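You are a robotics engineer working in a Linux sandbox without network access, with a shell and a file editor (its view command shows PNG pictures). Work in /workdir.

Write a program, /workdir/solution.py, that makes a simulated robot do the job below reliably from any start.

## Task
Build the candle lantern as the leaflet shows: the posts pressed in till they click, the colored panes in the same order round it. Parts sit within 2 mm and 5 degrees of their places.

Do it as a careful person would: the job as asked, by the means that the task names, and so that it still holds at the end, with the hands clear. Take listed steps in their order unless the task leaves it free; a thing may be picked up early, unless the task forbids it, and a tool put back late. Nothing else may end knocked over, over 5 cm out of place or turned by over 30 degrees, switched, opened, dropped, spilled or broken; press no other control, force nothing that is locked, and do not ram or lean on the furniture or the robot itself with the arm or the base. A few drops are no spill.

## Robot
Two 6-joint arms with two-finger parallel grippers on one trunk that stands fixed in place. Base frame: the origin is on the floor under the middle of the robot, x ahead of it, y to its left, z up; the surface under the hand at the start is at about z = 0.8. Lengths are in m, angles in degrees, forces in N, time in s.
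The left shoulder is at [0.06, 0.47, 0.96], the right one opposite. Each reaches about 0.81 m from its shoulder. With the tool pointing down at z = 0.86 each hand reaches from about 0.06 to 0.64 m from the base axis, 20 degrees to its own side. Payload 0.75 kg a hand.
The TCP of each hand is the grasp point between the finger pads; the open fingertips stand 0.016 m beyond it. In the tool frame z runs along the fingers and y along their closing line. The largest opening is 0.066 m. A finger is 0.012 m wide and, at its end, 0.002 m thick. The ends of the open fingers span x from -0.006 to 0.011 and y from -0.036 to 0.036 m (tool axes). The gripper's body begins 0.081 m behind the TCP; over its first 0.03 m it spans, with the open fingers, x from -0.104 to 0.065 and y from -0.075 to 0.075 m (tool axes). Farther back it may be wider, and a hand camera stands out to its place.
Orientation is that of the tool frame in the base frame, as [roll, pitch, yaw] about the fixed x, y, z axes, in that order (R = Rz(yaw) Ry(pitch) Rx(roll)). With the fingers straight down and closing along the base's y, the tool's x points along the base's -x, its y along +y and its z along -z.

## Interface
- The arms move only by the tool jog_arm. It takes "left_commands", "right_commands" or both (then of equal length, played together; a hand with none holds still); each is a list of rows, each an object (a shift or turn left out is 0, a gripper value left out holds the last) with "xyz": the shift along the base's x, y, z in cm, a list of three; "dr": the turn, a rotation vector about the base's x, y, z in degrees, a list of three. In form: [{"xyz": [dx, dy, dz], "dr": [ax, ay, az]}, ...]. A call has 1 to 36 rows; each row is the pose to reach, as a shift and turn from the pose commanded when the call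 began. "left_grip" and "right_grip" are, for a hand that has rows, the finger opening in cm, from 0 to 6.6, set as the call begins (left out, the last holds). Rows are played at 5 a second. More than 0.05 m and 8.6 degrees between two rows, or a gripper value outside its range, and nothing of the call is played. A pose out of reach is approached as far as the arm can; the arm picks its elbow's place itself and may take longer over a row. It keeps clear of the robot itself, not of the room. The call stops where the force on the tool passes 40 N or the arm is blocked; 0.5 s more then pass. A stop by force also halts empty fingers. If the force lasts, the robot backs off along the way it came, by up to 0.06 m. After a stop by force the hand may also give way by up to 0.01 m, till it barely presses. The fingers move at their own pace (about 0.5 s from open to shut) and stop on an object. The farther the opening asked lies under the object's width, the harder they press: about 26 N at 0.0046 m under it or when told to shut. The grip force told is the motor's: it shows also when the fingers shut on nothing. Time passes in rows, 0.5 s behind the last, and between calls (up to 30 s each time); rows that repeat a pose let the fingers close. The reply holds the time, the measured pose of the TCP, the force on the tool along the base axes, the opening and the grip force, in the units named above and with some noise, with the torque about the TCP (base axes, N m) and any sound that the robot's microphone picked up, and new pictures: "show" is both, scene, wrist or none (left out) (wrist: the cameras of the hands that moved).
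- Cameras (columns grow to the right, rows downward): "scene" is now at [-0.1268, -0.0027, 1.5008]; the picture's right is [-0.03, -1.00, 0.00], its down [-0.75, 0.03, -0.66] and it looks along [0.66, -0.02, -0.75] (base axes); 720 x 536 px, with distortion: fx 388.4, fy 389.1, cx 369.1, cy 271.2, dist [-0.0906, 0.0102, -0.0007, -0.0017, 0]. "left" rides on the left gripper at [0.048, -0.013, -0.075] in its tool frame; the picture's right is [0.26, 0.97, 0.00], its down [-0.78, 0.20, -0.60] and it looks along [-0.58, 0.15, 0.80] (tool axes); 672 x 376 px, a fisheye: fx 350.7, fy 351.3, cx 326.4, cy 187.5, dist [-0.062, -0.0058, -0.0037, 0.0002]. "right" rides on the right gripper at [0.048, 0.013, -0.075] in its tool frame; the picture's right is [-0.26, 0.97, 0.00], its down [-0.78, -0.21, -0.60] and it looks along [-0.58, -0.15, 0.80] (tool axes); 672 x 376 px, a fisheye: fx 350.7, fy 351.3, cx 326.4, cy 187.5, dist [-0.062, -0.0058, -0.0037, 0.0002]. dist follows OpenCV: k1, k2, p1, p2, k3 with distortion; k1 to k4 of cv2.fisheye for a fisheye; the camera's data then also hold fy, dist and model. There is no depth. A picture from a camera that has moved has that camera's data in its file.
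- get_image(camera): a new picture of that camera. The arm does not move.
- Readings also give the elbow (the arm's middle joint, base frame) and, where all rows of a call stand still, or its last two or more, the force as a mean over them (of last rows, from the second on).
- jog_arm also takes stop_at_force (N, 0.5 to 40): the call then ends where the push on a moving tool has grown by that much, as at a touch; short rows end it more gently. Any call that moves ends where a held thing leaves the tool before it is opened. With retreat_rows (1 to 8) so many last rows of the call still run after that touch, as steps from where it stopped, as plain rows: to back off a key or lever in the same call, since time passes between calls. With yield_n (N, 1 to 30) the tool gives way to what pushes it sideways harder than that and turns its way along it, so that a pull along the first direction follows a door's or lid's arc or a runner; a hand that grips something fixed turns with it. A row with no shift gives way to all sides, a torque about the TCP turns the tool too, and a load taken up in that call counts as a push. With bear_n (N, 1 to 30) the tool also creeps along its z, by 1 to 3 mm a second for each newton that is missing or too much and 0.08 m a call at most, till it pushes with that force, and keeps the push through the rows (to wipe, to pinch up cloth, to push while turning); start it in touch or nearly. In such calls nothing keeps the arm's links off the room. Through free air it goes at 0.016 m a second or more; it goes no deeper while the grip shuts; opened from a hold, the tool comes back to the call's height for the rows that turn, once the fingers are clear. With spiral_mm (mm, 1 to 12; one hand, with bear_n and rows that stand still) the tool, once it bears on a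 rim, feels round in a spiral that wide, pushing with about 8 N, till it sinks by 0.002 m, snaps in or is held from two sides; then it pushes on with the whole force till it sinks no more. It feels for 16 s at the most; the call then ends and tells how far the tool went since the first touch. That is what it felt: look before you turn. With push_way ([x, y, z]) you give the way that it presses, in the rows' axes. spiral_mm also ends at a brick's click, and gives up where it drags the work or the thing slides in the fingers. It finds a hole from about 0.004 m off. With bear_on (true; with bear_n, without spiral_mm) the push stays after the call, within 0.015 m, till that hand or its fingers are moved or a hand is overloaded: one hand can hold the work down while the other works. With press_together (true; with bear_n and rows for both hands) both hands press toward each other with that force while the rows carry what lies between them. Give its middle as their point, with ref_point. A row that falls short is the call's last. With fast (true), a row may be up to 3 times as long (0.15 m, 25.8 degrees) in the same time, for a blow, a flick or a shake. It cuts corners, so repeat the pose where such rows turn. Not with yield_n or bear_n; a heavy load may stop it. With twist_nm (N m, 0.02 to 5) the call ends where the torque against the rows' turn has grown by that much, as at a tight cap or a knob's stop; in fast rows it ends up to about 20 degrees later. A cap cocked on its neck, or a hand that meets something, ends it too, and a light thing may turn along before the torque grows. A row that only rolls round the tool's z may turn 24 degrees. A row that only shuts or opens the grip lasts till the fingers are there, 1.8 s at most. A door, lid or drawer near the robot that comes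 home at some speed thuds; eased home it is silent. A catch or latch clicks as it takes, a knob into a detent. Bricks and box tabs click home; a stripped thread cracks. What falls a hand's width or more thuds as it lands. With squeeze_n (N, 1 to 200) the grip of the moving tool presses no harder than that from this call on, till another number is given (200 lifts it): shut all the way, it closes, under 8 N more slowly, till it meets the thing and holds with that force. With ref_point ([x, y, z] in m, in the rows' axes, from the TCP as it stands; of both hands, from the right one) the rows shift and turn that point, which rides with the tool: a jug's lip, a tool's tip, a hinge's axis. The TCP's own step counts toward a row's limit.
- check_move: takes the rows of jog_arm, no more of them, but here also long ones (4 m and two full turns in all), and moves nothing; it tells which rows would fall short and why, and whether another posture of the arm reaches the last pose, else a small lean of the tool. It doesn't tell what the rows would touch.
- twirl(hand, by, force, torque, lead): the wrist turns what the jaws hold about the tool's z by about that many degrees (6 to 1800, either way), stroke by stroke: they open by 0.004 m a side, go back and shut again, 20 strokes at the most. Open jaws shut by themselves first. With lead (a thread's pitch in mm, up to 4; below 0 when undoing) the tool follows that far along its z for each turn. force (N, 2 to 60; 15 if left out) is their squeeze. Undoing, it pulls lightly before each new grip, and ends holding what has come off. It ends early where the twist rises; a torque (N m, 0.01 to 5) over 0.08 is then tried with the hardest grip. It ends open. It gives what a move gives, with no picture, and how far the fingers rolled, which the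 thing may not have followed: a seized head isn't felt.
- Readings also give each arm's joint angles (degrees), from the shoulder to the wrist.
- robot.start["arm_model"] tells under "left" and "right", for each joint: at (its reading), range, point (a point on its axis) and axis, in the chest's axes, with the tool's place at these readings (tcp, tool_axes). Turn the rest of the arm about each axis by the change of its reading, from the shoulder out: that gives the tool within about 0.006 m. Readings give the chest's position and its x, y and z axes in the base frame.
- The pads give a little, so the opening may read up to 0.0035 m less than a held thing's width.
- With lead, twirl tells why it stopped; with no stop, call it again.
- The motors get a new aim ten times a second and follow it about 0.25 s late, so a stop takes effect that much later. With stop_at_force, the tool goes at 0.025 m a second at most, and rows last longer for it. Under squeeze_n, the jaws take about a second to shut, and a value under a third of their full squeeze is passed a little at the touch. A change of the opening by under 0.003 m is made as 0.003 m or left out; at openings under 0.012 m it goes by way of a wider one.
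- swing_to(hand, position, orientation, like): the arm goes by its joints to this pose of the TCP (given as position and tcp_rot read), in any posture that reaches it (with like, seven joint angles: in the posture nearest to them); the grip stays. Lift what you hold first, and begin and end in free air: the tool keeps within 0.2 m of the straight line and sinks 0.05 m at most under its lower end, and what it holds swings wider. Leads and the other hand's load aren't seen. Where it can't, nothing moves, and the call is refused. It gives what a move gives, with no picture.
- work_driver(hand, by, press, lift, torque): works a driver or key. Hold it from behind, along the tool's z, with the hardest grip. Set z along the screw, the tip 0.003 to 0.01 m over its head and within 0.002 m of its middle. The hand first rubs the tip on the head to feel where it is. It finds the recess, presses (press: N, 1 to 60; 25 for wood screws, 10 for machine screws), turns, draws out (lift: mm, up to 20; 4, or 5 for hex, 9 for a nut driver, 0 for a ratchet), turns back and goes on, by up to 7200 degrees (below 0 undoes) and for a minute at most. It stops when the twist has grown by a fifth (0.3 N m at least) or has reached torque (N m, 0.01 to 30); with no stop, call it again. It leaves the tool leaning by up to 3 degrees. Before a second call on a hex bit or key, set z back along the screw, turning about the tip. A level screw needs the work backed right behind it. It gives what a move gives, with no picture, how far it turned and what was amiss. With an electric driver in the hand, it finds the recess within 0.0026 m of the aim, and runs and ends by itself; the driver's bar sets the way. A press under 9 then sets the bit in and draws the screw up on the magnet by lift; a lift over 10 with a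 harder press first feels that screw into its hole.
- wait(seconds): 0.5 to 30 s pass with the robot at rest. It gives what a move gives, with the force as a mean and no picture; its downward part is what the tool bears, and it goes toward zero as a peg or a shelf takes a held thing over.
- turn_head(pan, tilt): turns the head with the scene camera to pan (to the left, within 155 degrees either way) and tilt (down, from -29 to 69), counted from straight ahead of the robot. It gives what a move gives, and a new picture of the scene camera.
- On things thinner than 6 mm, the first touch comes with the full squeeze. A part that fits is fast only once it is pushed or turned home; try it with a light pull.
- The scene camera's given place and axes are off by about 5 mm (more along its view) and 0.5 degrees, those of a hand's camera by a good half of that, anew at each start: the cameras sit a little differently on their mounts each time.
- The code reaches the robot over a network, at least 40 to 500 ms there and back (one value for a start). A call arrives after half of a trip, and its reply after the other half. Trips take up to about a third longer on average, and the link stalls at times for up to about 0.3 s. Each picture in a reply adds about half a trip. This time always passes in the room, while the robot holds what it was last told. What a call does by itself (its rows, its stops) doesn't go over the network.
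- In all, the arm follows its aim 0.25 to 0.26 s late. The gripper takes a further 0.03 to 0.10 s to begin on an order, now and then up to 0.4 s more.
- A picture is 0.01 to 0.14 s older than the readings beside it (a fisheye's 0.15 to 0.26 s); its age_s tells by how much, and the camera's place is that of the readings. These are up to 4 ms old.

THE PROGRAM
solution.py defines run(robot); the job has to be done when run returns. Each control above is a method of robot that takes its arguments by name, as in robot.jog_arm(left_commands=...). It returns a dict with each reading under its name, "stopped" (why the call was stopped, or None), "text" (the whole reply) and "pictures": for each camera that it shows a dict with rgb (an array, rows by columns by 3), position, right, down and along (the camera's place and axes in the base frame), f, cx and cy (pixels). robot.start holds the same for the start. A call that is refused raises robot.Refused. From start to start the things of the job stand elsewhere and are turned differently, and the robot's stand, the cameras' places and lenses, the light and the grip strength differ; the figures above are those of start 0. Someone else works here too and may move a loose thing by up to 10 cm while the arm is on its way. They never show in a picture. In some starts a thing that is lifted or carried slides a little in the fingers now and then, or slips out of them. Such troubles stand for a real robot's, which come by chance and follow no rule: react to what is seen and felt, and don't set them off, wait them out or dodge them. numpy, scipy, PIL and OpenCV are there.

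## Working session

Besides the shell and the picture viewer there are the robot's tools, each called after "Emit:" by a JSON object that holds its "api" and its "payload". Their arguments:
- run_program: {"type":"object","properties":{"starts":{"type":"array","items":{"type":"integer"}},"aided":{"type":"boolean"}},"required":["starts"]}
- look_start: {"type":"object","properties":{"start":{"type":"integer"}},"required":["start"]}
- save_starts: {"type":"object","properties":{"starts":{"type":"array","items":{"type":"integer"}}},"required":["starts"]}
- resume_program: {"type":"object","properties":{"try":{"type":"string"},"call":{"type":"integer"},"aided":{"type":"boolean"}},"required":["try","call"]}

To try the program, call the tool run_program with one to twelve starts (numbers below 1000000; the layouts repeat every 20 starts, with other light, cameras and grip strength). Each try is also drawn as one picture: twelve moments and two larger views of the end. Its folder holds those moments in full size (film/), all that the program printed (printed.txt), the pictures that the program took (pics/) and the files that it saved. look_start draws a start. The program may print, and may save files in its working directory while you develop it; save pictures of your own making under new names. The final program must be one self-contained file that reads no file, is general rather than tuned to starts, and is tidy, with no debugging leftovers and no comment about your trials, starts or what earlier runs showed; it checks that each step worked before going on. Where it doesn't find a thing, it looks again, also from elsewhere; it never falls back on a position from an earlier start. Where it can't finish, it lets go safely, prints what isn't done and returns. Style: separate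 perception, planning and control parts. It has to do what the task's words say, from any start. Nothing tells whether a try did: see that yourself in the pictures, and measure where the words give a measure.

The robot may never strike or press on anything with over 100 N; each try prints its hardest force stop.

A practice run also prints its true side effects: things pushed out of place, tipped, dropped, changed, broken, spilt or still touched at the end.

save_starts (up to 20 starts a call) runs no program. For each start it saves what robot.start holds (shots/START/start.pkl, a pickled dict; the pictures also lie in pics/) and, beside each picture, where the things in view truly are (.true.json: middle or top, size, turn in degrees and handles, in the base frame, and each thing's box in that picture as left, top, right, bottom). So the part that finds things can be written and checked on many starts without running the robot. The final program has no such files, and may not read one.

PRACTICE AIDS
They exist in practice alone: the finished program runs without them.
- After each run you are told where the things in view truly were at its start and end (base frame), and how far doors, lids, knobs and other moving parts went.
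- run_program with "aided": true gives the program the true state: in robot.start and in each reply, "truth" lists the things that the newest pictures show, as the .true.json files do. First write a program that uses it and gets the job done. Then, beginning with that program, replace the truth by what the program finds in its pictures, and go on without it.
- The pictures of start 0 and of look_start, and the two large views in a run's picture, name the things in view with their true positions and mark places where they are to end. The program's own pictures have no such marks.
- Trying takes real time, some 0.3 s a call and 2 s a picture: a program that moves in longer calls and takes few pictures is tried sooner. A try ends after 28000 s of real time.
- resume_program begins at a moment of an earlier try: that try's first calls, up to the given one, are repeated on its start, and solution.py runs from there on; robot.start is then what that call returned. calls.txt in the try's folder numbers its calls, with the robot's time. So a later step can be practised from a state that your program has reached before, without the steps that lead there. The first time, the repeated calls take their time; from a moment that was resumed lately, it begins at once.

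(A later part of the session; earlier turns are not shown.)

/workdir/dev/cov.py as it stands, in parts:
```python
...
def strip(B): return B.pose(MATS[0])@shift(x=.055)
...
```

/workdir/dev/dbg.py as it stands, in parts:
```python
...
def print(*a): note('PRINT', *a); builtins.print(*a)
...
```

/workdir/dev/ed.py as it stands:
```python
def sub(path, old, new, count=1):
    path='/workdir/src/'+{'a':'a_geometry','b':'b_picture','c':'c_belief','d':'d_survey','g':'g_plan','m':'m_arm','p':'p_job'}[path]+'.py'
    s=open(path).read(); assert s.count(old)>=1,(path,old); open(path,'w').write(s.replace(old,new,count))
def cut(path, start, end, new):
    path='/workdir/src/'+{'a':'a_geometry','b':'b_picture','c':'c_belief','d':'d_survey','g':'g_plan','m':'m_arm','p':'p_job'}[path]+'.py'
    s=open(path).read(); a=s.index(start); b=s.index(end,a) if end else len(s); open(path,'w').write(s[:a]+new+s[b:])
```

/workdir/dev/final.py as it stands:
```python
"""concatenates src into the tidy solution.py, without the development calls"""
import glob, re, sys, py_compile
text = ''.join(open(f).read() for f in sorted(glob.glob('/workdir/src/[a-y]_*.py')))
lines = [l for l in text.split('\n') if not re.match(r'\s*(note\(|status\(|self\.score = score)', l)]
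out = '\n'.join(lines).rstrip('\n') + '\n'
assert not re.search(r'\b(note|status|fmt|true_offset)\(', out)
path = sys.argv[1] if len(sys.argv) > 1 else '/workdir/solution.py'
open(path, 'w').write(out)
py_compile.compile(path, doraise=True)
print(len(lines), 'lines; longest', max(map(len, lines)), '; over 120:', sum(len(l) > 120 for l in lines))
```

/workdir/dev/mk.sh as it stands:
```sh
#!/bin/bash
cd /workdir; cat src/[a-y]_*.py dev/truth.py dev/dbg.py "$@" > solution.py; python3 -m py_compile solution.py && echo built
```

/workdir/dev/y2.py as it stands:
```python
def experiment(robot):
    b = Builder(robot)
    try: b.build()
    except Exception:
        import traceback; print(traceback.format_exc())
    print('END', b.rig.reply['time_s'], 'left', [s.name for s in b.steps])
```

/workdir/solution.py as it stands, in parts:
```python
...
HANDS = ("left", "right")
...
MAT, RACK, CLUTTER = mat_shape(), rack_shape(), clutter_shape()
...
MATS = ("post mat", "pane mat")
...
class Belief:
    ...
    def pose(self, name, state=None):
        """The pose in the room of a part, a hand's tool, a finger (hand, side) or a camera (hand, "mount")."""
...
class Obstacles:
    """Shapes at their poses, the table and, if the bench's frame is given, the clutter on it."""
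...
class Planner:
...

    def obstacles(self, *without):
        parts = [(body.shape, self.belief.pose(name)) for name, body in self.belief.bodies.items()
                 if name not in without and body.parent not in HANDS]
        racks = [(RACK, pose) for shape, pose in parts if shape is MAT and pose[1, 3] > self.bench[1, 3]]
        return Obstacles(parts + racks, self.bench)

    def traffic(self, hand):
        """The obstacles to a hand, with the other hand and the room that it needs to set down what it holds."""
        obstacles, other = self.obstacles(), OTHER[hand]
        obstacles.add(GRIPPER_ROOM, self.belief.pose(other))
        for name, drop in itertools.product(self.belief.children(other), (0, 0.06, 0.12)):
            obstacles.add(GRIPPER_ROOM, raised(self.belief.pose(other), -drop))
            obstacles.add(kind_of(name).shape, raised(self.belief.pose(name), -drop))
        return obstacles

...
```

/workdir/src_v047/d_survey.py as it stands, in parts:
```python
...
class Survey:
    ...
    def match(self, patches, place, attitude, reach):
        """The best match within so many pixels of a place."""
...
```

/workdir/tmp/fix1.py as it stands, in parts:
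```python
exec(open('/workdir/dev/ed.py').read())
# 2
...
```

Emit:
{"api": "run_program", "payload": {"starts": [71,146,147,1019,3004,3007], "aided": true}}

```text
start 71: the program ran to its end; ended at 1048 s after 480 calls; force stops 0; side effects: none; picture: runs/053_start71/film.png
truly, at the start (base frame, m): lantern plinth middle [0.355, -0.042, 0.809], turned -101.0 degrees; votive candle middle [0.314, 0.208, 0.832], turned 125.0 degrees; blue pane middle [0.353, -0.391, 0.857], turned -93.0 degrees; pink pane middle [0.452, -0.397, 0.857], turned -93.0 degrees; yellow pane middle [0.303, -0.388, 0.857], turned -93.0 degrees; green pane middle [0.403, -0.394, 0.857], turned -93.0 degrees; lantern top middle [0.306, -0.25, 0.836], turned 93.0 degrees; grooved post middle [0.435, 0.326, 0.87], turned -90.0 degrees; grooved post middle [0.435, 0.256, 0.87], turned -90.0 degrees; grooved post middle [0.435, 0.186, 0.87], turned -90.0 degrees; grooved post middle [0.434, 0.116, 0.87], turned -90.0 degrees; post board middle [0.38, 0.222, 0.81], turned -90.0 degrees; self-inking stamp middle [0.55, 0.12, 0.835], turned -90.0 degrees; open ink pad middle [0.555, 0.01, 0.807], turned -90.0 degrees; rubber stamp middle [0.55, 0.2, 0.834], turned -90.0 degrees; rubber stamp middle [0.55, 0.28, 0.834], turned -90.0 degrees
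truly, at the end (base frame, m): lantern plinth middle [0.336, -0.071, 0.809], turned -93.0 degrees; blue pane middle [0.333, -0.118, 0.867], turned -3.0 degrees; pink pane middle [0.384, -0.073, 0.867], turned -93.0 degrees; yellow pane middle [0.288, -0.068, 0.867], turned 87.0 degrees; green pane middle [0.338, -0.023, 0.867], turned 177.0 degrees; lantern top middle [0.335, -0.07, 0.947], turned 177.0 degrees; grooved post middle [0.29, -0.02, 0.869], turned 178.0 degrees; grooved post middle [0.386, -0.025, 0.869], turned 178.0 degrees; grooved post middle [0.285, -0.116, 0.869], turned 86.0 degrees; grooved post middle [0.381, -0.121, 0.869], turned 87.0 degrees; card blank middle [0.57, 0.655, 0.8], turned -94.0 degrees; pane board middle [0.379, -0.328, 0.81], turned -94.0 degrees; gift tag middle [0.58, 0.515, 0.8], turned -84.0 degrees; gift tag middle [0.57, 0.435, 0.8], turned -95.0 degrees; paper creaser middle [0.574, 0.365, 0.803], turned -86.0 degrees
truly, parts that move: calculator equals key slides from 0 (shut) to 2 (open) mm: -0 at the start, -0 to -0 on the way, -0 at the end; calculator plus key slides from 0 (shut) to 2 (open) mm: -0 at the start, -0 to -0 on the way, -0 at the end
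END 1047.8 left []

start 146: the program ran to its end; ended at 1068 s after 519 calls; force stops 0; side effects: none; picture: runs/053_start146/film.png
truly, at the start (base frame, m): lantern plinth middle [0.465, -0.051, 0.809], turned -168.0 degrees; votive candle middle [0.413, 0.131, 0.832], turned -179.0 degrees; blue pane middle [0.452, -0.414, 0.857], turned -93.0 degrees; pink pane middle [0.552, -0.42, 0.857], turned -93.0 degrees; yellow pane middle [0.402, -0.411, 0.857], turned -93.0 degrees; green pane middle [0.502, -0.417, 0.857], turned -93.0 degrees; lantern top middle [0.506, -0.252, 0.836], turned -64.0 degrees; grooved post middle [0.539, 0.339, 0.87], turned -90.0 degrees; grooved post middle [0.539, 0.269, 0.87], turned -90.0 degrees; grooved post middle [0.539, 0.199, 0.87], turned -90.0 degrees; grooved post middle [0.539, 0.129, 0.87], turned -90.0 degrees; pane board middle [0.481, -0.35, 0.81], turned -93.0 degrees; card blank middle [0.67, 0.605, 0.8], turned -94.0 degrees; leaflet middle [0.708, -0.34, 0.933], turned -90.0 degrees; booklet middle [0.69, 0.765, 0.801], turned -87.0 degrees; open ink pad middle [0.655, -0.04, 0.807], turned -90.0 degrees
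truly, at the end (base frame, m): lantern plinth middle [0.438, -0.106, 0.809], turned 2.0 degrees; blue pane middle [0.437, -0.057, 0.867], turned -178.0 degrees; pink pane middle [0.391, -0.107, 0.867], turned -88.0 degrees; yellow pane middle [0.487, -0.103, 0.867], turned -88.0 degrees; green pane middle [0.441, -0.153, 0.867], turned -178.0 degrees; lantern top middle [0.439, -0.106, 0.947], turned -178.0 degrees; grooved post middle [0.389, -0.059, 0.869], turned -87.0 degrees; grooved post middle [0.485, -0.056, 0.869], turned 93.0 degrees; grooved post middle [0.392, -0.155, 0.869], turned 3.0 degrees; grooved post middle [0.488, -0.152, 0.869], turned 2.0 degrees; pane board middle [0.481, -0.35, 0.81], turned -93.0 degrees
truly, parts that move: calculator zero key slides from 0 (shut) to 2 (open) mm: -0 at the start, -0 to -0 on the way, -0 at the end; calculator two key slides from 0 (shut) to 2 (open) mm: -0 at the start, -0 to -0 on the way, -0 at the end
END 1067.6 left []

start 147: the program ran to its end; ended at 1115 s after 536 calls; force stops 0; side effects: none; picture: runs/053_start147/film.png
truly, at the start (base frame, m): lantern plinth middle [0.455, -0.069, 0.809], turned 14.0 degrees; votive candle middle [0.396, 0.137, 0.832], turned 32.0 degrees; blue pane middle [0.448, -0.445, 0.857], turned -88.0 degrees; pink pane middle [0.548, -0.441, 0.857], turned -88.0 degrees; yellow pane middle [0.398, -0.446, 0.857], turned -88.0 degrees; green pane middle [0.498, -0.443, 0.857], turned -88.0 degrees; lantern top middle [0.468, -0.297, 0.836], turned -88.0 degrees; grooved post middle [0.538, 0.328, 0.87], turned -91.0 degrees; grooved post middle [0.537, 0.258, 0.87], turned -91.0 degrees; grooved post middle [0.537, 0.188,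 0.87], turned -91.0 degrees; grooved post middle [0.536, 0.118, 0.87], turned -91.0 degrees; pane board middle [0.471, -0.379, 0.81], turned -88.0 degrees; card blank middle [0.67, 0.605, 0.8], turned -94.0 degrees; booklet middle [0.69, 0.765, 0.801], turned -87.0 degrees; gift tag middle [0.68, 0.465, 0.8], turned -84.0 degrees; leaflet middle [0.708, -0.34, 0.933], turned -90.0 degrees
truly, at the end (base frame, m): lantern plinth middle [0.434, -0.138, 0.809], turned 177.0 degrees; blue pane middle [0.432, -0.185, 0.867], turned -3.0 degrees; pink pane middle [0.482, -0.14, 0.867], turned -93.0 degrees; yellow pane middle [0.386, -0.135, 0.867], turned 87.0 degrees; green pane middle [0.437, -0.089, 0.867], turned 177.0 degrees; lantern top middle [0.434, -0.138, 0.947], turned -3.0 degrees; grooved post middle [0.388, -0.087, 0.869], turned 178.0 degrees; grooved post middle [0.484, -0.092, 0.869], turned -93.0 degrees; grooved post middle [0.384, -0.183, 0.869], turned -2.0 degrees; grooved post middle [0.479, -0.188, 0.869], turned -3.0 degrees; pane board middle [0.47, -0.379, 0.81], turned -88.0 degrees
truly, parts that move: calculator equals key slides from 0 (shut) to 2 (open) mm: -0 at the start, -0 to -0 on the way, -0 at the end; calculator plus key slides from 0 (shut) to 2 (open) mm: -0 at the start, -0 to -0 on the way, -0 at the end; calculator times key slides from 0 (shut) to 2 (open) mm: -0 at the start, -0 to -0 on the way, -0 at the end; calculator three key slides from 0 (shut) to 2 (open) mm: -0 at the start, -0 to -0 on the way, -0 at the end
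END 1115.0 left []

start 1019: the program ran to its end; ended at 1088 s after 523 calls; force stops 0; side effects: none; picture: runs/053_start1019/film.png
truly, at the start (base frame, m): lantern plinth middle [0.527, 0.084, 0.809], turned -27.0 degrees; votive candle middle [0.453, 0.225, 0.832], turned -140.0 degrees; blue pane middle [0.503, -0.279, 0.857], turned -88.0 degrees; pink pane middle [0.603, -0.275, 0.857], turned -88.0 degrees; yellow pane middle [0.453, -0.281, 0.857], turned -88.0 degrees; green pane middle [0.553, -0.277, 0.857], turned -88.0 degrees; lantern top middle [0.543, -0.09, 0.836], turned -6.0 degrees; grooved post middle [0.576, 0.475, 0.87], turned -90.0 degrees; grooved post middle [0.575, 0.405, 0.87], turned -90.0 degrees; grooved post middle [0.575, 0.335, 0.87], turned -90.0 degrees; grooved post middle [0.574, 0.265, 0.87], turned -90.0 degrees
truly, at the end (base frame, m): lantern plinth middle [0.483, 0.048, 0.809], turned -178.0 degrees; blue pane middle [0.531, 0.05, 0.867], turned 92.0 degrees; pink pane middle [0.482, 0.097, 0.867], turned 2.0 degrees; yellow pane middle [0.484, 0.0, 0.867], turned -178.0 degrees; green pane middle [0.434, 0.046, 0.867], turned -88.0 degrees; lantern top middle [0.483, 0.048, 0.947], turned -88.0 degrees; grooved post middle [0.433, 0.095, 0.869], turned 2.0 degrees; grooved post middle [0.529, 0.098, 0.869], turned -179.0 degrees; grooved post middle [0.436, -0.001, 0.869], turned -178.0 degrees; grooved post middle [0.532, 0.002, 0.869], turned -178.0 degrees; post board middle [0.519, 0.371, 0.81], turned -90.0 degrees
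truly, parts that move: calculator two key slides from 0 (shut) to 2 (open) mm: -0 at the start, -0 to -0 on the way, -0 at the end; calculator zero key slides from 0 (shut) to 2 (open) mm: -0 at the start, -0 to -0 on the way, -0 at the end; calculator equals key slides from 0 (shut) to 2 (open) mm: -0 at the start, -0 to -0 on the way, -0 at the end; calculator plus key slides from 0 (shut) to 2 (open) mm: -0 at the start, -0 to -0 on the way, -0 at the end
END 1088.2 left []

start 3004: the program ran to its end; ended at 1081 s after 484 calls; force stops 0; side effects: none; picture: runs/053_start3004/film.png
truly, at the start (base frame, m): lantern plinth middle [0.345, 0.08, 0.809], turned -114.0 degrees; votive candle middle [0.369, 0.306, 0.832], turned -104.0 degrees; blue pane middle [0.357, -0.27, 0.857], turned -89.0 degrees; pink pane middle [0.457, -0.269, 0.857], turned -89.0 degrees; yellow pane middle [0.307, -0.271, 0.857], turned -89.0 degrees; green pane middle [0.407, -0.269, 0.857], turned -89.0 degrees; lantern top middle [0.323, -0.105, 0.836], turned 135.0 degrees; grooved post middle [0.427, 0.495, 0.87], turned -91.0 degrees; grooved post middle [0.425, 0.425, 0.87], turned -91.0 degrees; grooved post middle [0.424, 0.355, 0.87], turned -91.0 degrees; grooved post middle [0.422, 0.285, 0.87], turned -91.0 degrees; pane board middle [0.381, -0.205, 0.81], turned -89.0 degrees; self-inking stamp middle [0.55, 0.22, 0.835], turned -90.0 degrees; open ink pad middle [0.555, 0.11, 0.807], turned -90.0 degrees; leaflet middle [0.608, -0.19, 0.933], turned -90.0 degrees; post board middle [0.369, 0.391, 0.81], turned -91.0 degrees
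truly, at the end (base frame, m): lantern plinth middle [0.359, 0.045, 0.809], turned -20.0 degrees; blue pane middle [0.405, 0.03, 0.867], turned 70.0 degrees; pink pane middle [0.375, 0.091, 0.867], turned 160.0 degrees; yellow pane middle [0.344, 0.0, 0.867], turned -20.0 degrees; green pane middle [0.314, 0.062, 0.867], turned -109.0 degrees; lantern top middle [0.36, 0.046, 0.947], turned 71.0 degrees; grooved post middle [0.389, -0.016, 0.869], turned -19.0 degrees; grooved post middle [0.298, 0.016, 0.869], turned -19.0 degrees; grooved post middle [0.421, 0.075, 0.869], turned 71.0 degrees; grooved post middle [0.33, 0.107, 0.869], turned -20.0 degrees; post board middle [0.368, 0.391, 0.81], turned -91.0 degrees; gift tag middle [0.57, 0.535, 0.8], turned -95.0 degrees; gift tag middle [0.58, 0.615, 0.8], turned -84.0 degrees; paper creaser middle [0.574, 0.465, 0.803], turned -86.0 degrees; card blank middle [0.57, 0.755, 0.8], turned -94.0 degrees; rubber stamp middle [0.55, 0.38, 0.834], turned -90.0 degrees
truly, parts that move: calculator zero key slides from 0 (shut) to 2 (open) mm: -0 at the start, -0 to -0 on the way, -0 at the end
END 1081.0 left []

start 3007: the program ran to its end; ended at 1167 s after 502 calls; force stops 0; side effects: none; picture: runs/053_start3007/film.png
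truly, at the start (base frame, m): lantern plinth middle [0.455, -0.069, 0.809], turned 14.0 degrees; votive candle middle [0.396, 0.137, 0.832], turned 32.0 degrees; blue pane middle [0.448, -0.444, 0.857], turned -88.0 degrees; pink pane middle [0.548, -0.441, 0.857], turned -88.0 degrees; yellow pane middle [0.398, -0.446, 0.857], turned -88.0 degrees; green pane middle [0.498, -0.443, 0.857], turned -88.0 degrees; lantern top middle [0.468, -0.297, 0.836], turned -88.0 degrees; grooved post middle [0.538, 0.328, 0.87], turned -91.0 degrees; grooved post middle [0.537, 0.258, 0.87], turned -91.0 degrees; grooved post middle [0.537, 0.188, 0.87], turned -91.0 degrees; grooved post middle [0.536, 0.118, 0.87], turned -91.0 degrees; pane board middle [0.471, -0.379, 0.81], turned -88.0 degrees; leaflet middle [0.708, -0.34, 0.933], turned -90.0 degrees; card blank middle [0.67, 0.605, 0.8], turned -94.0 degrees; booklet middle [0.69, 0.765, 0.801], turned -87.0 degrees; gift tag middle [0.68, 0.465, 0.8], turned -84.0 degrees
truly, at the end (base frame, m): lantern plinth middle [0.435, -0.136, 0.809], turned 178.0 degrees; blue pane middle [0.434, -0.184, 0.867], turned 178.0 degrees; pink pane middle [0.483, -0.137, 0.867], turned -92.0 degrees; yellow pane middle [0.387, -0.134, 0.867], turned 88.0 degrees; green pane middle [0.437, -0.088, 0.867], turned 178.0 degrees; lantern top middle [0.435, -0.137, 0.947], turned -2.0 degrees; grooved post middle [0.388, -0.087, 0.869], turned 178.0 degrees; grooved post middle [0.484, -0.09, 0.869], turned -93.0 degrees; grooved post middle [0.385, -0.183, 0.869], turned 88.0 degrees; grooved post middle [0.481, -0.186, 0.869], turned -2.0 degrees; pane board middle [0.471, -0.379, 0.81], turned -88.0 degrees
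truly, parts that move: calculator times key slides from 0 (shut) to 2 (open) mm: -0 at the start, -0 to -0 on the way, -0 at the end; calculator three key slides from 0 (shut) to 2 (open) mm: -0 at the start, -0 to -0 on the way, -0 at the end; calculator six key slides from 0 (shut) to 2 (open) mm: -0 at the start, -0 to -0 on the way, -0 at the end; calculator zero key slides from 0 (shut) to 2 (open) mm: -0 at the start, -0 to -0 on the way, -0 at the end
END 1167.1 left []
```

```bash
cd /workdir; python3 - <<'E'
import re,glob
import numpy as np
for r in sorted(glob.glob('runs/05[1-3]_*/out.txt')+glob.glob('runs/04[1-3]_*/out.txt')):
    out=[]
    for l in open(r):
        m=re.match(r'\s+slide (.*?) \[.*\] \[(.*)\] mm \[(.*)\] deg',l)
        if m:
            s=np.array(m[2].split(),float); a=np.array(m[3].split(),float)
            if np.abs(s).max()>5 or np.abs(a).max()>5: out.append((m[1],s.round().tolist(),a.round().tolist()))
        if l.startswith('PRINT While') and 'practice' not in l: out.append(l[12:70].strip())
    if out: print(r.split('/')[1],out)
E
```

```text
041_start1026 ['fitting the candle: the plinth is not where it was.', ('pink pane', [13.0, -4.0, 1.0], [-1.0, -2.0, -2.0]), 'fitting the pink pane: the pink pane cannot be brought ove', ('pink pane', [2.0, -4.0, 4.0], [-1.0, -10.0, -1.0])]
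041_start71 ['fitting the candle: the left arm was stopped: stopped in r', 'fitting the yellow pane: the yellow pane has been moved.']
041_start73 ['fitting the top: the top has been moved.']
042_start1026 [('pink pane', [-1.0, -0.0, 9.0], [-0.0, 7.0, -0.0]), ('yellow pane', [2.0, 0.0, 6.0], [0.0, 8.0, -0.0])]
042_start2001 [('blue pane', [2.0, -0.0, 8.0], [0.0, 8.0, 0.0])]
042_start2009 [('top', [-4.0, -0.0, -8.0], [-0.0, 6.0, 0.0])]
043_start2003 [('first post', [0.0, 0.0, 7.0], [-0.0, 0.0, 0.0]), ('third post', [2.0, 0.0, 21.0], [0.0, 5.0, 0.0]), ('fourth post', [0.0, 0.0, 9.0], [-0.0, -3.0, -0.0]), ('pink pane', [3.0, -0.0, 6.0], [-0.0, 7.0, 0.0]), ('blue pane', [13.0, -0.0, 11.0], [0.0, 13.0, 0.0]), ('green pane', [1.0, 0.0, 11.0], [0.0, -8.0, 0.0]), ('yellow pane', [5.0, 0.0, 14.0], [0.0, 10.0, 0.0])]
043_start2006 [('candle', [1.0, 0.0, 5.0], [0.0, 1.0, 0.0]), ('first post', [2.0, 0.0, 11.0], [-1.0, -0.0, -0.0]), ('second post', [3.0, 0.0, 13.0], [-0.0, 3.0, -0.0]), ('third post', [8.0, 0.0, 18.0], [-0.0, 6.0, 0.0]), ('pink pane', [0.0, -1.0, 9.0], [-0.0, 5.0, 0.0]), ('blue pane', [8.0, 0.0, 11.0], [0.0, 12.0, -0.0]), ('green pane', [-3.0, -0.0, 13.0], [-0.0, -10.0, -0.0]), ('yellow pane', [7.0, -0.0, 14.0], [-0.0, 11.0, 0.0])]
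043_start2013 [('second post', [1.0, 0.0, 13.0], [0.0, 3.0, 0.0]), ('third post', [1.0, 0.0, 20.0], [0.0, 4.0, -1.0]), ('fourth post', [-1.0, 0.0, 7.0], [-0.0, -4.0, -0.0]), ('pink pane', [5.0, -0.0, 9.0], [-0.0, 7.0, 0.0]), ('blue pane', [11.0, -0.0, 16.0], [0.0, 13.0, 0.0]), ('green pane', [-1.0, -0.0, 11.0], [0.0, -8.0, 0.0]), ('yellow pane', [4.0, 0.0, 15.0], [0.0, 11.0, 0.0])]
043_start2019 [('candle', [0.0, 0.0, 6.0], [0.0, 1.0, 0.0]), ('third post', [2.0, 0.0, 21.0], [-0.0, 4.0, -0.0]), ('fourth post', [0.0, 0.0, 12.0], [-0.0, -4.0, -1.0]), 'fitting the fourth post: the fourth post has slid too far', ('fourth post', [0.0, 0.0, 12.0], [-0.0, -4.0, -1.0]), ('pink pane', [7.0, -0.0, 8.0], [0.0, 7.0, 0.0]), ('blue pane', [13.0, 0.0, 12.0], [0.0, 14.0, 0.0]), ('green pane', [5.0, -0.0, 12.0], [0.0, -8.0, 0.0]), 'fitting the green pane: the green pane has slid too far be', "fitting the green pane: the green pane's place is out of r", "fitting the green pane: the green pane's place is out of r", "fitting the green pane: the green pane's place is out of r", "fitting the green pane: the green pane's place is out of r"]
051_start146 [('candle', [-5.0, -0.0, 13.0], [-0.0, -1.0, 0.0])]
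052_start3004 ['fitting the candle: the candle has been moved.']
052_start3007 ['fitting the candle: the candle is not where it was.']
052_start3011 ['fitting the candle: the candle cannot be found.', 'fitting the candle: the candle cannot be found.', 'fitting the candle: the candle cannot be found.', 'fitting the candle: the candle cannot be found.']
053_start71 [('top', [-0.0, -0.0, -2.0], [-0.0, 7.0, -0.0])]
```

```bash
cd /workdir && python3 - <<'E'
exec(open('dev/ed.py').read())
cut('g','''    def obstacles(self, *without):''','''    def traffic''','''    def obstacles(self, *without):
        parts = {name: (body.shape, self.belief.pose(name)) for name, body in self.belief.bodies.items()
                 if name not in without and body.parent not in HANDS}
        if MATS[0] in parts:
            parts["rack"] = RACK, self.belief.pose(MATS[0])
        return Obstacles(parts.values(), self.bench)

''')
E
export OMP_NUM_THREADS=1; dev/mk.sh dev/y2.py && timeout 500 python3 dev/mock.py 6 12 && python3 dev/final.py && cp solution.py final_v054.py; diff final_v047.py final_v054.py | head -170
```

```text
built
END 967.000000000054 left []
6 cpu 47 pics 196 handgap 22 limits 0 PRINT END 967.000000000054 left []
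END 825.0000000000325 left []
12 cpu 38 pics 171 handgap 40 limits 0 PRINT END 825.0000000000325 left []
2326 lines; longest 120 ; over 120: 0
355a356,362
> def rack_shape():
>     """The strip that the posts stand in, in the frame of its mat."""
>     shape = Shape()
>     shape.solid((40, -135, 0), (70, 135, 12))
>     return shape
> 
> 
374c381,382
< MAT, CLUTTER, GRIPPER, GRIPPER_ROOM = mat_shape(), clutter_shape(), gripper_shape(0), gripper_shape(25)
---
> MAT, RACK, CLUTTER = mat_shape(), rack_shape(), clutter_shape()
> GRIPPER, GRIPPER_ROOM = gripper_shape(0), gripper_shape(25)
1077a1086
>     makeshifts: tuple = ()     # other kinds as which it can then be taken, where there is no room for those grips
1107a1117,1120
> CANDLE_BY_ENDS = Kind(
>     CANDLE, [shift(z=24 * MM) @ turn(X * side * 90 * DEG) @ grip(0, 17, 0) for side in (-1, 1)],
>     symmetry=24, width=48 * MM, opening=64 * MM, easy_tilt=90 * DEG, lift=15 * MM, graze=3 * MM)
> 
1119c1132
<         postures=(shift(), *turned(CANDLE_LYING, 360, 30))),
---
>         makeshifts=(CANDLE_BY_ENDS,), postures=(shift(), *turned(CANDLE_LYING, 360, 30))),
1253,1255c1266,1270
<         parts = [(body.shape, self.belief.pose(name)) for name, body in self.belief.bodies.items()
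<                  if name not in without and body.parent not in HANDS]
<         return Obstacles(parts, self.bench)
---
>         parts = {name: (body.shape, self.belief.pose(name)) for name, body in self.belief.bodies.items()
>                  if name not in without and body.parent not in HANDS}
>         if MATS[0] in parts:
>             parts["rack"] = RACK, self.belief.pose(MATS[0])
>         return Obstacles(parts.values(), self.bench)
1288c1303,1304
<         return replace(step.kind, grips=[self.belief.relative(step.hand, step.name)], least_gap=-5 * MM)
---
>         return replace(step.kind, grips=[self.belief.relative(step.hand, step.name)], least_gap=-5 * MM,
>                        width=max(step.kind.width, self.belief.openings[step.hand]))
1337,1341c1353,1361
<         """The hold by which a fallen part is best taken to one of the rests, or None."""
<         kind = step.kind.fallen()
<         picks = self.hold_costs(step.hand, kind, self.belief.pose(step.name), (kind.graze, kind.lift),
<                                 self.obstacles(step.name), swept(gripper_cloud(kind.opening)))
<         return self.cheapest(kind, picks + self.rest_costs(step, kind, rests).min((0, 1), initial=np.inf))
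---
>         """The kind and the hold by which a fallen part is best taken to one of the rests, or None."""
>         options = []
>         for kind in (step.kind.fallen(), *step.kind.makeshifts):
>             picks = self.hold_costs(step.hand, kind, self.belief.pose(step.name), (kind.graze, kind.lift),
>                                     self.obstacles(step.name), swept(gripper_cloud(kind.opening)))
>             costs = self.varied(picks + self.rest_costs(step, kind, rests).min((0, 1), initial=np.inf))
>             options.append((costs.min(), kind, kind.holds().reshape(-1, 4, 4)[costs.argmin()]))
>         cost, *rescue = min(options, key=lambda option: option[0])
>         return rescue if np.isfinite(cost) else None
1345c1365
<         kind = replace(step.kind, grips=self.as_held(step).grips, graze=6 * MM)
---
>         kind = replace(self.as_held(step), graze=6 * MM, least_gap=step.kind.least_gap)
1981c2001,2002
<         return step.kind.width / 3 < self.arms[step.hand].opening < step.kind.width + 6 * MM
---
>         widest = max(kind.width for kind in (step.kind, *step.kind.makeshifts))
>         return step.kind.width / 3 < self.arms[step.hand].opening < widest + 6 * MM
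1999c2020
<         arm = self.arms[step.hand]
---
>         arm, kind = self.arms[step.hand], self.planner.as_held(step)
2004c2025
<         self.travel(step.hand, tool(step.kind.lift + step.kind.slide))
---
>         self.travel(step.hand, tool(kind.lift + kind.slide))
2007c2028
<             arm.move(tool(step.kind.lift, aside), stride=8 * MM)
---
>             arm.move(tool(kind.lift, aside), stride=8 * MM)
2011,2012c2032,2033
<         self.belief.place(step.name, step.kind.shape, rest, spread(4, 1, 1, 4))
<         self.let_go(step.hand, step.kind)
---
>         self.belief.place(step.name, kind.shape, rest, spread(4, 1, 1, 4))
>         self.let_go(step.hand, kind)
2018,2019c2039,2040
<             hold = self.planner.choose_rescue(step, rests)
<             if hold is None:
---
>             rescue = self.planner.choose_rescue(step, rests)
>             if rescue is None:
2021c2042
<             self.take(step, step.kind.fallen(), hold)
---
>             self.take(step, *rescue)
2040a2062,2064
>     def clicked(self, step):
>         return step.kind.clicks and self.rig.heard("snap")
> 
2089a2114,2115
>             if self.clicked(step):
>                 return
2105c2131
<             if way < 2.5 * MM + kind.glide / 3 and np.abs(ends[:, 1]).max() < 3 * MM:
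---
>             if self.clicked(step) or way < 2.5 * MM + kind.glide / 3 and np.abs(ends[:, 1]).max() < 3 * MM:
2124a2151,2162
>     def insert(self, step, seat):
>         """Gets the held part in and down. A post that has clicked is home, whatever else goes wrong."""
>         descent = Descent(self.arms[step.hand])
>         try:
>             self.enter(step, seat, descent)
>             self.lower(step, seat, descent)
>             if step.kind.clicks:
>                 self.click(self.arms[step.hand], self.foot(step))
>         except Mishap:
>             if not self.clicked(step):
>                 raise
> 
2129c2167
<             hold = None if self.rig.heard("snap") else self.planner.choose_push(step)
---
>             hold = None if self.clicked(step) else self.planner.choose_push(step)
2135c2173
<         if not self.rig.heard("snap"):
---
>         if not self.clicked(step):
2165,2169c2203
<         descent = Descent(self.arms[step.hand])
<         self.enter(step, seat, descent)
<         self.lower(step, seat, descent)
<         if step.kind.clicks:
<             self.click(self.arms[step.hand], self.foot(step))
---
>         self.insert(step, seat)
```

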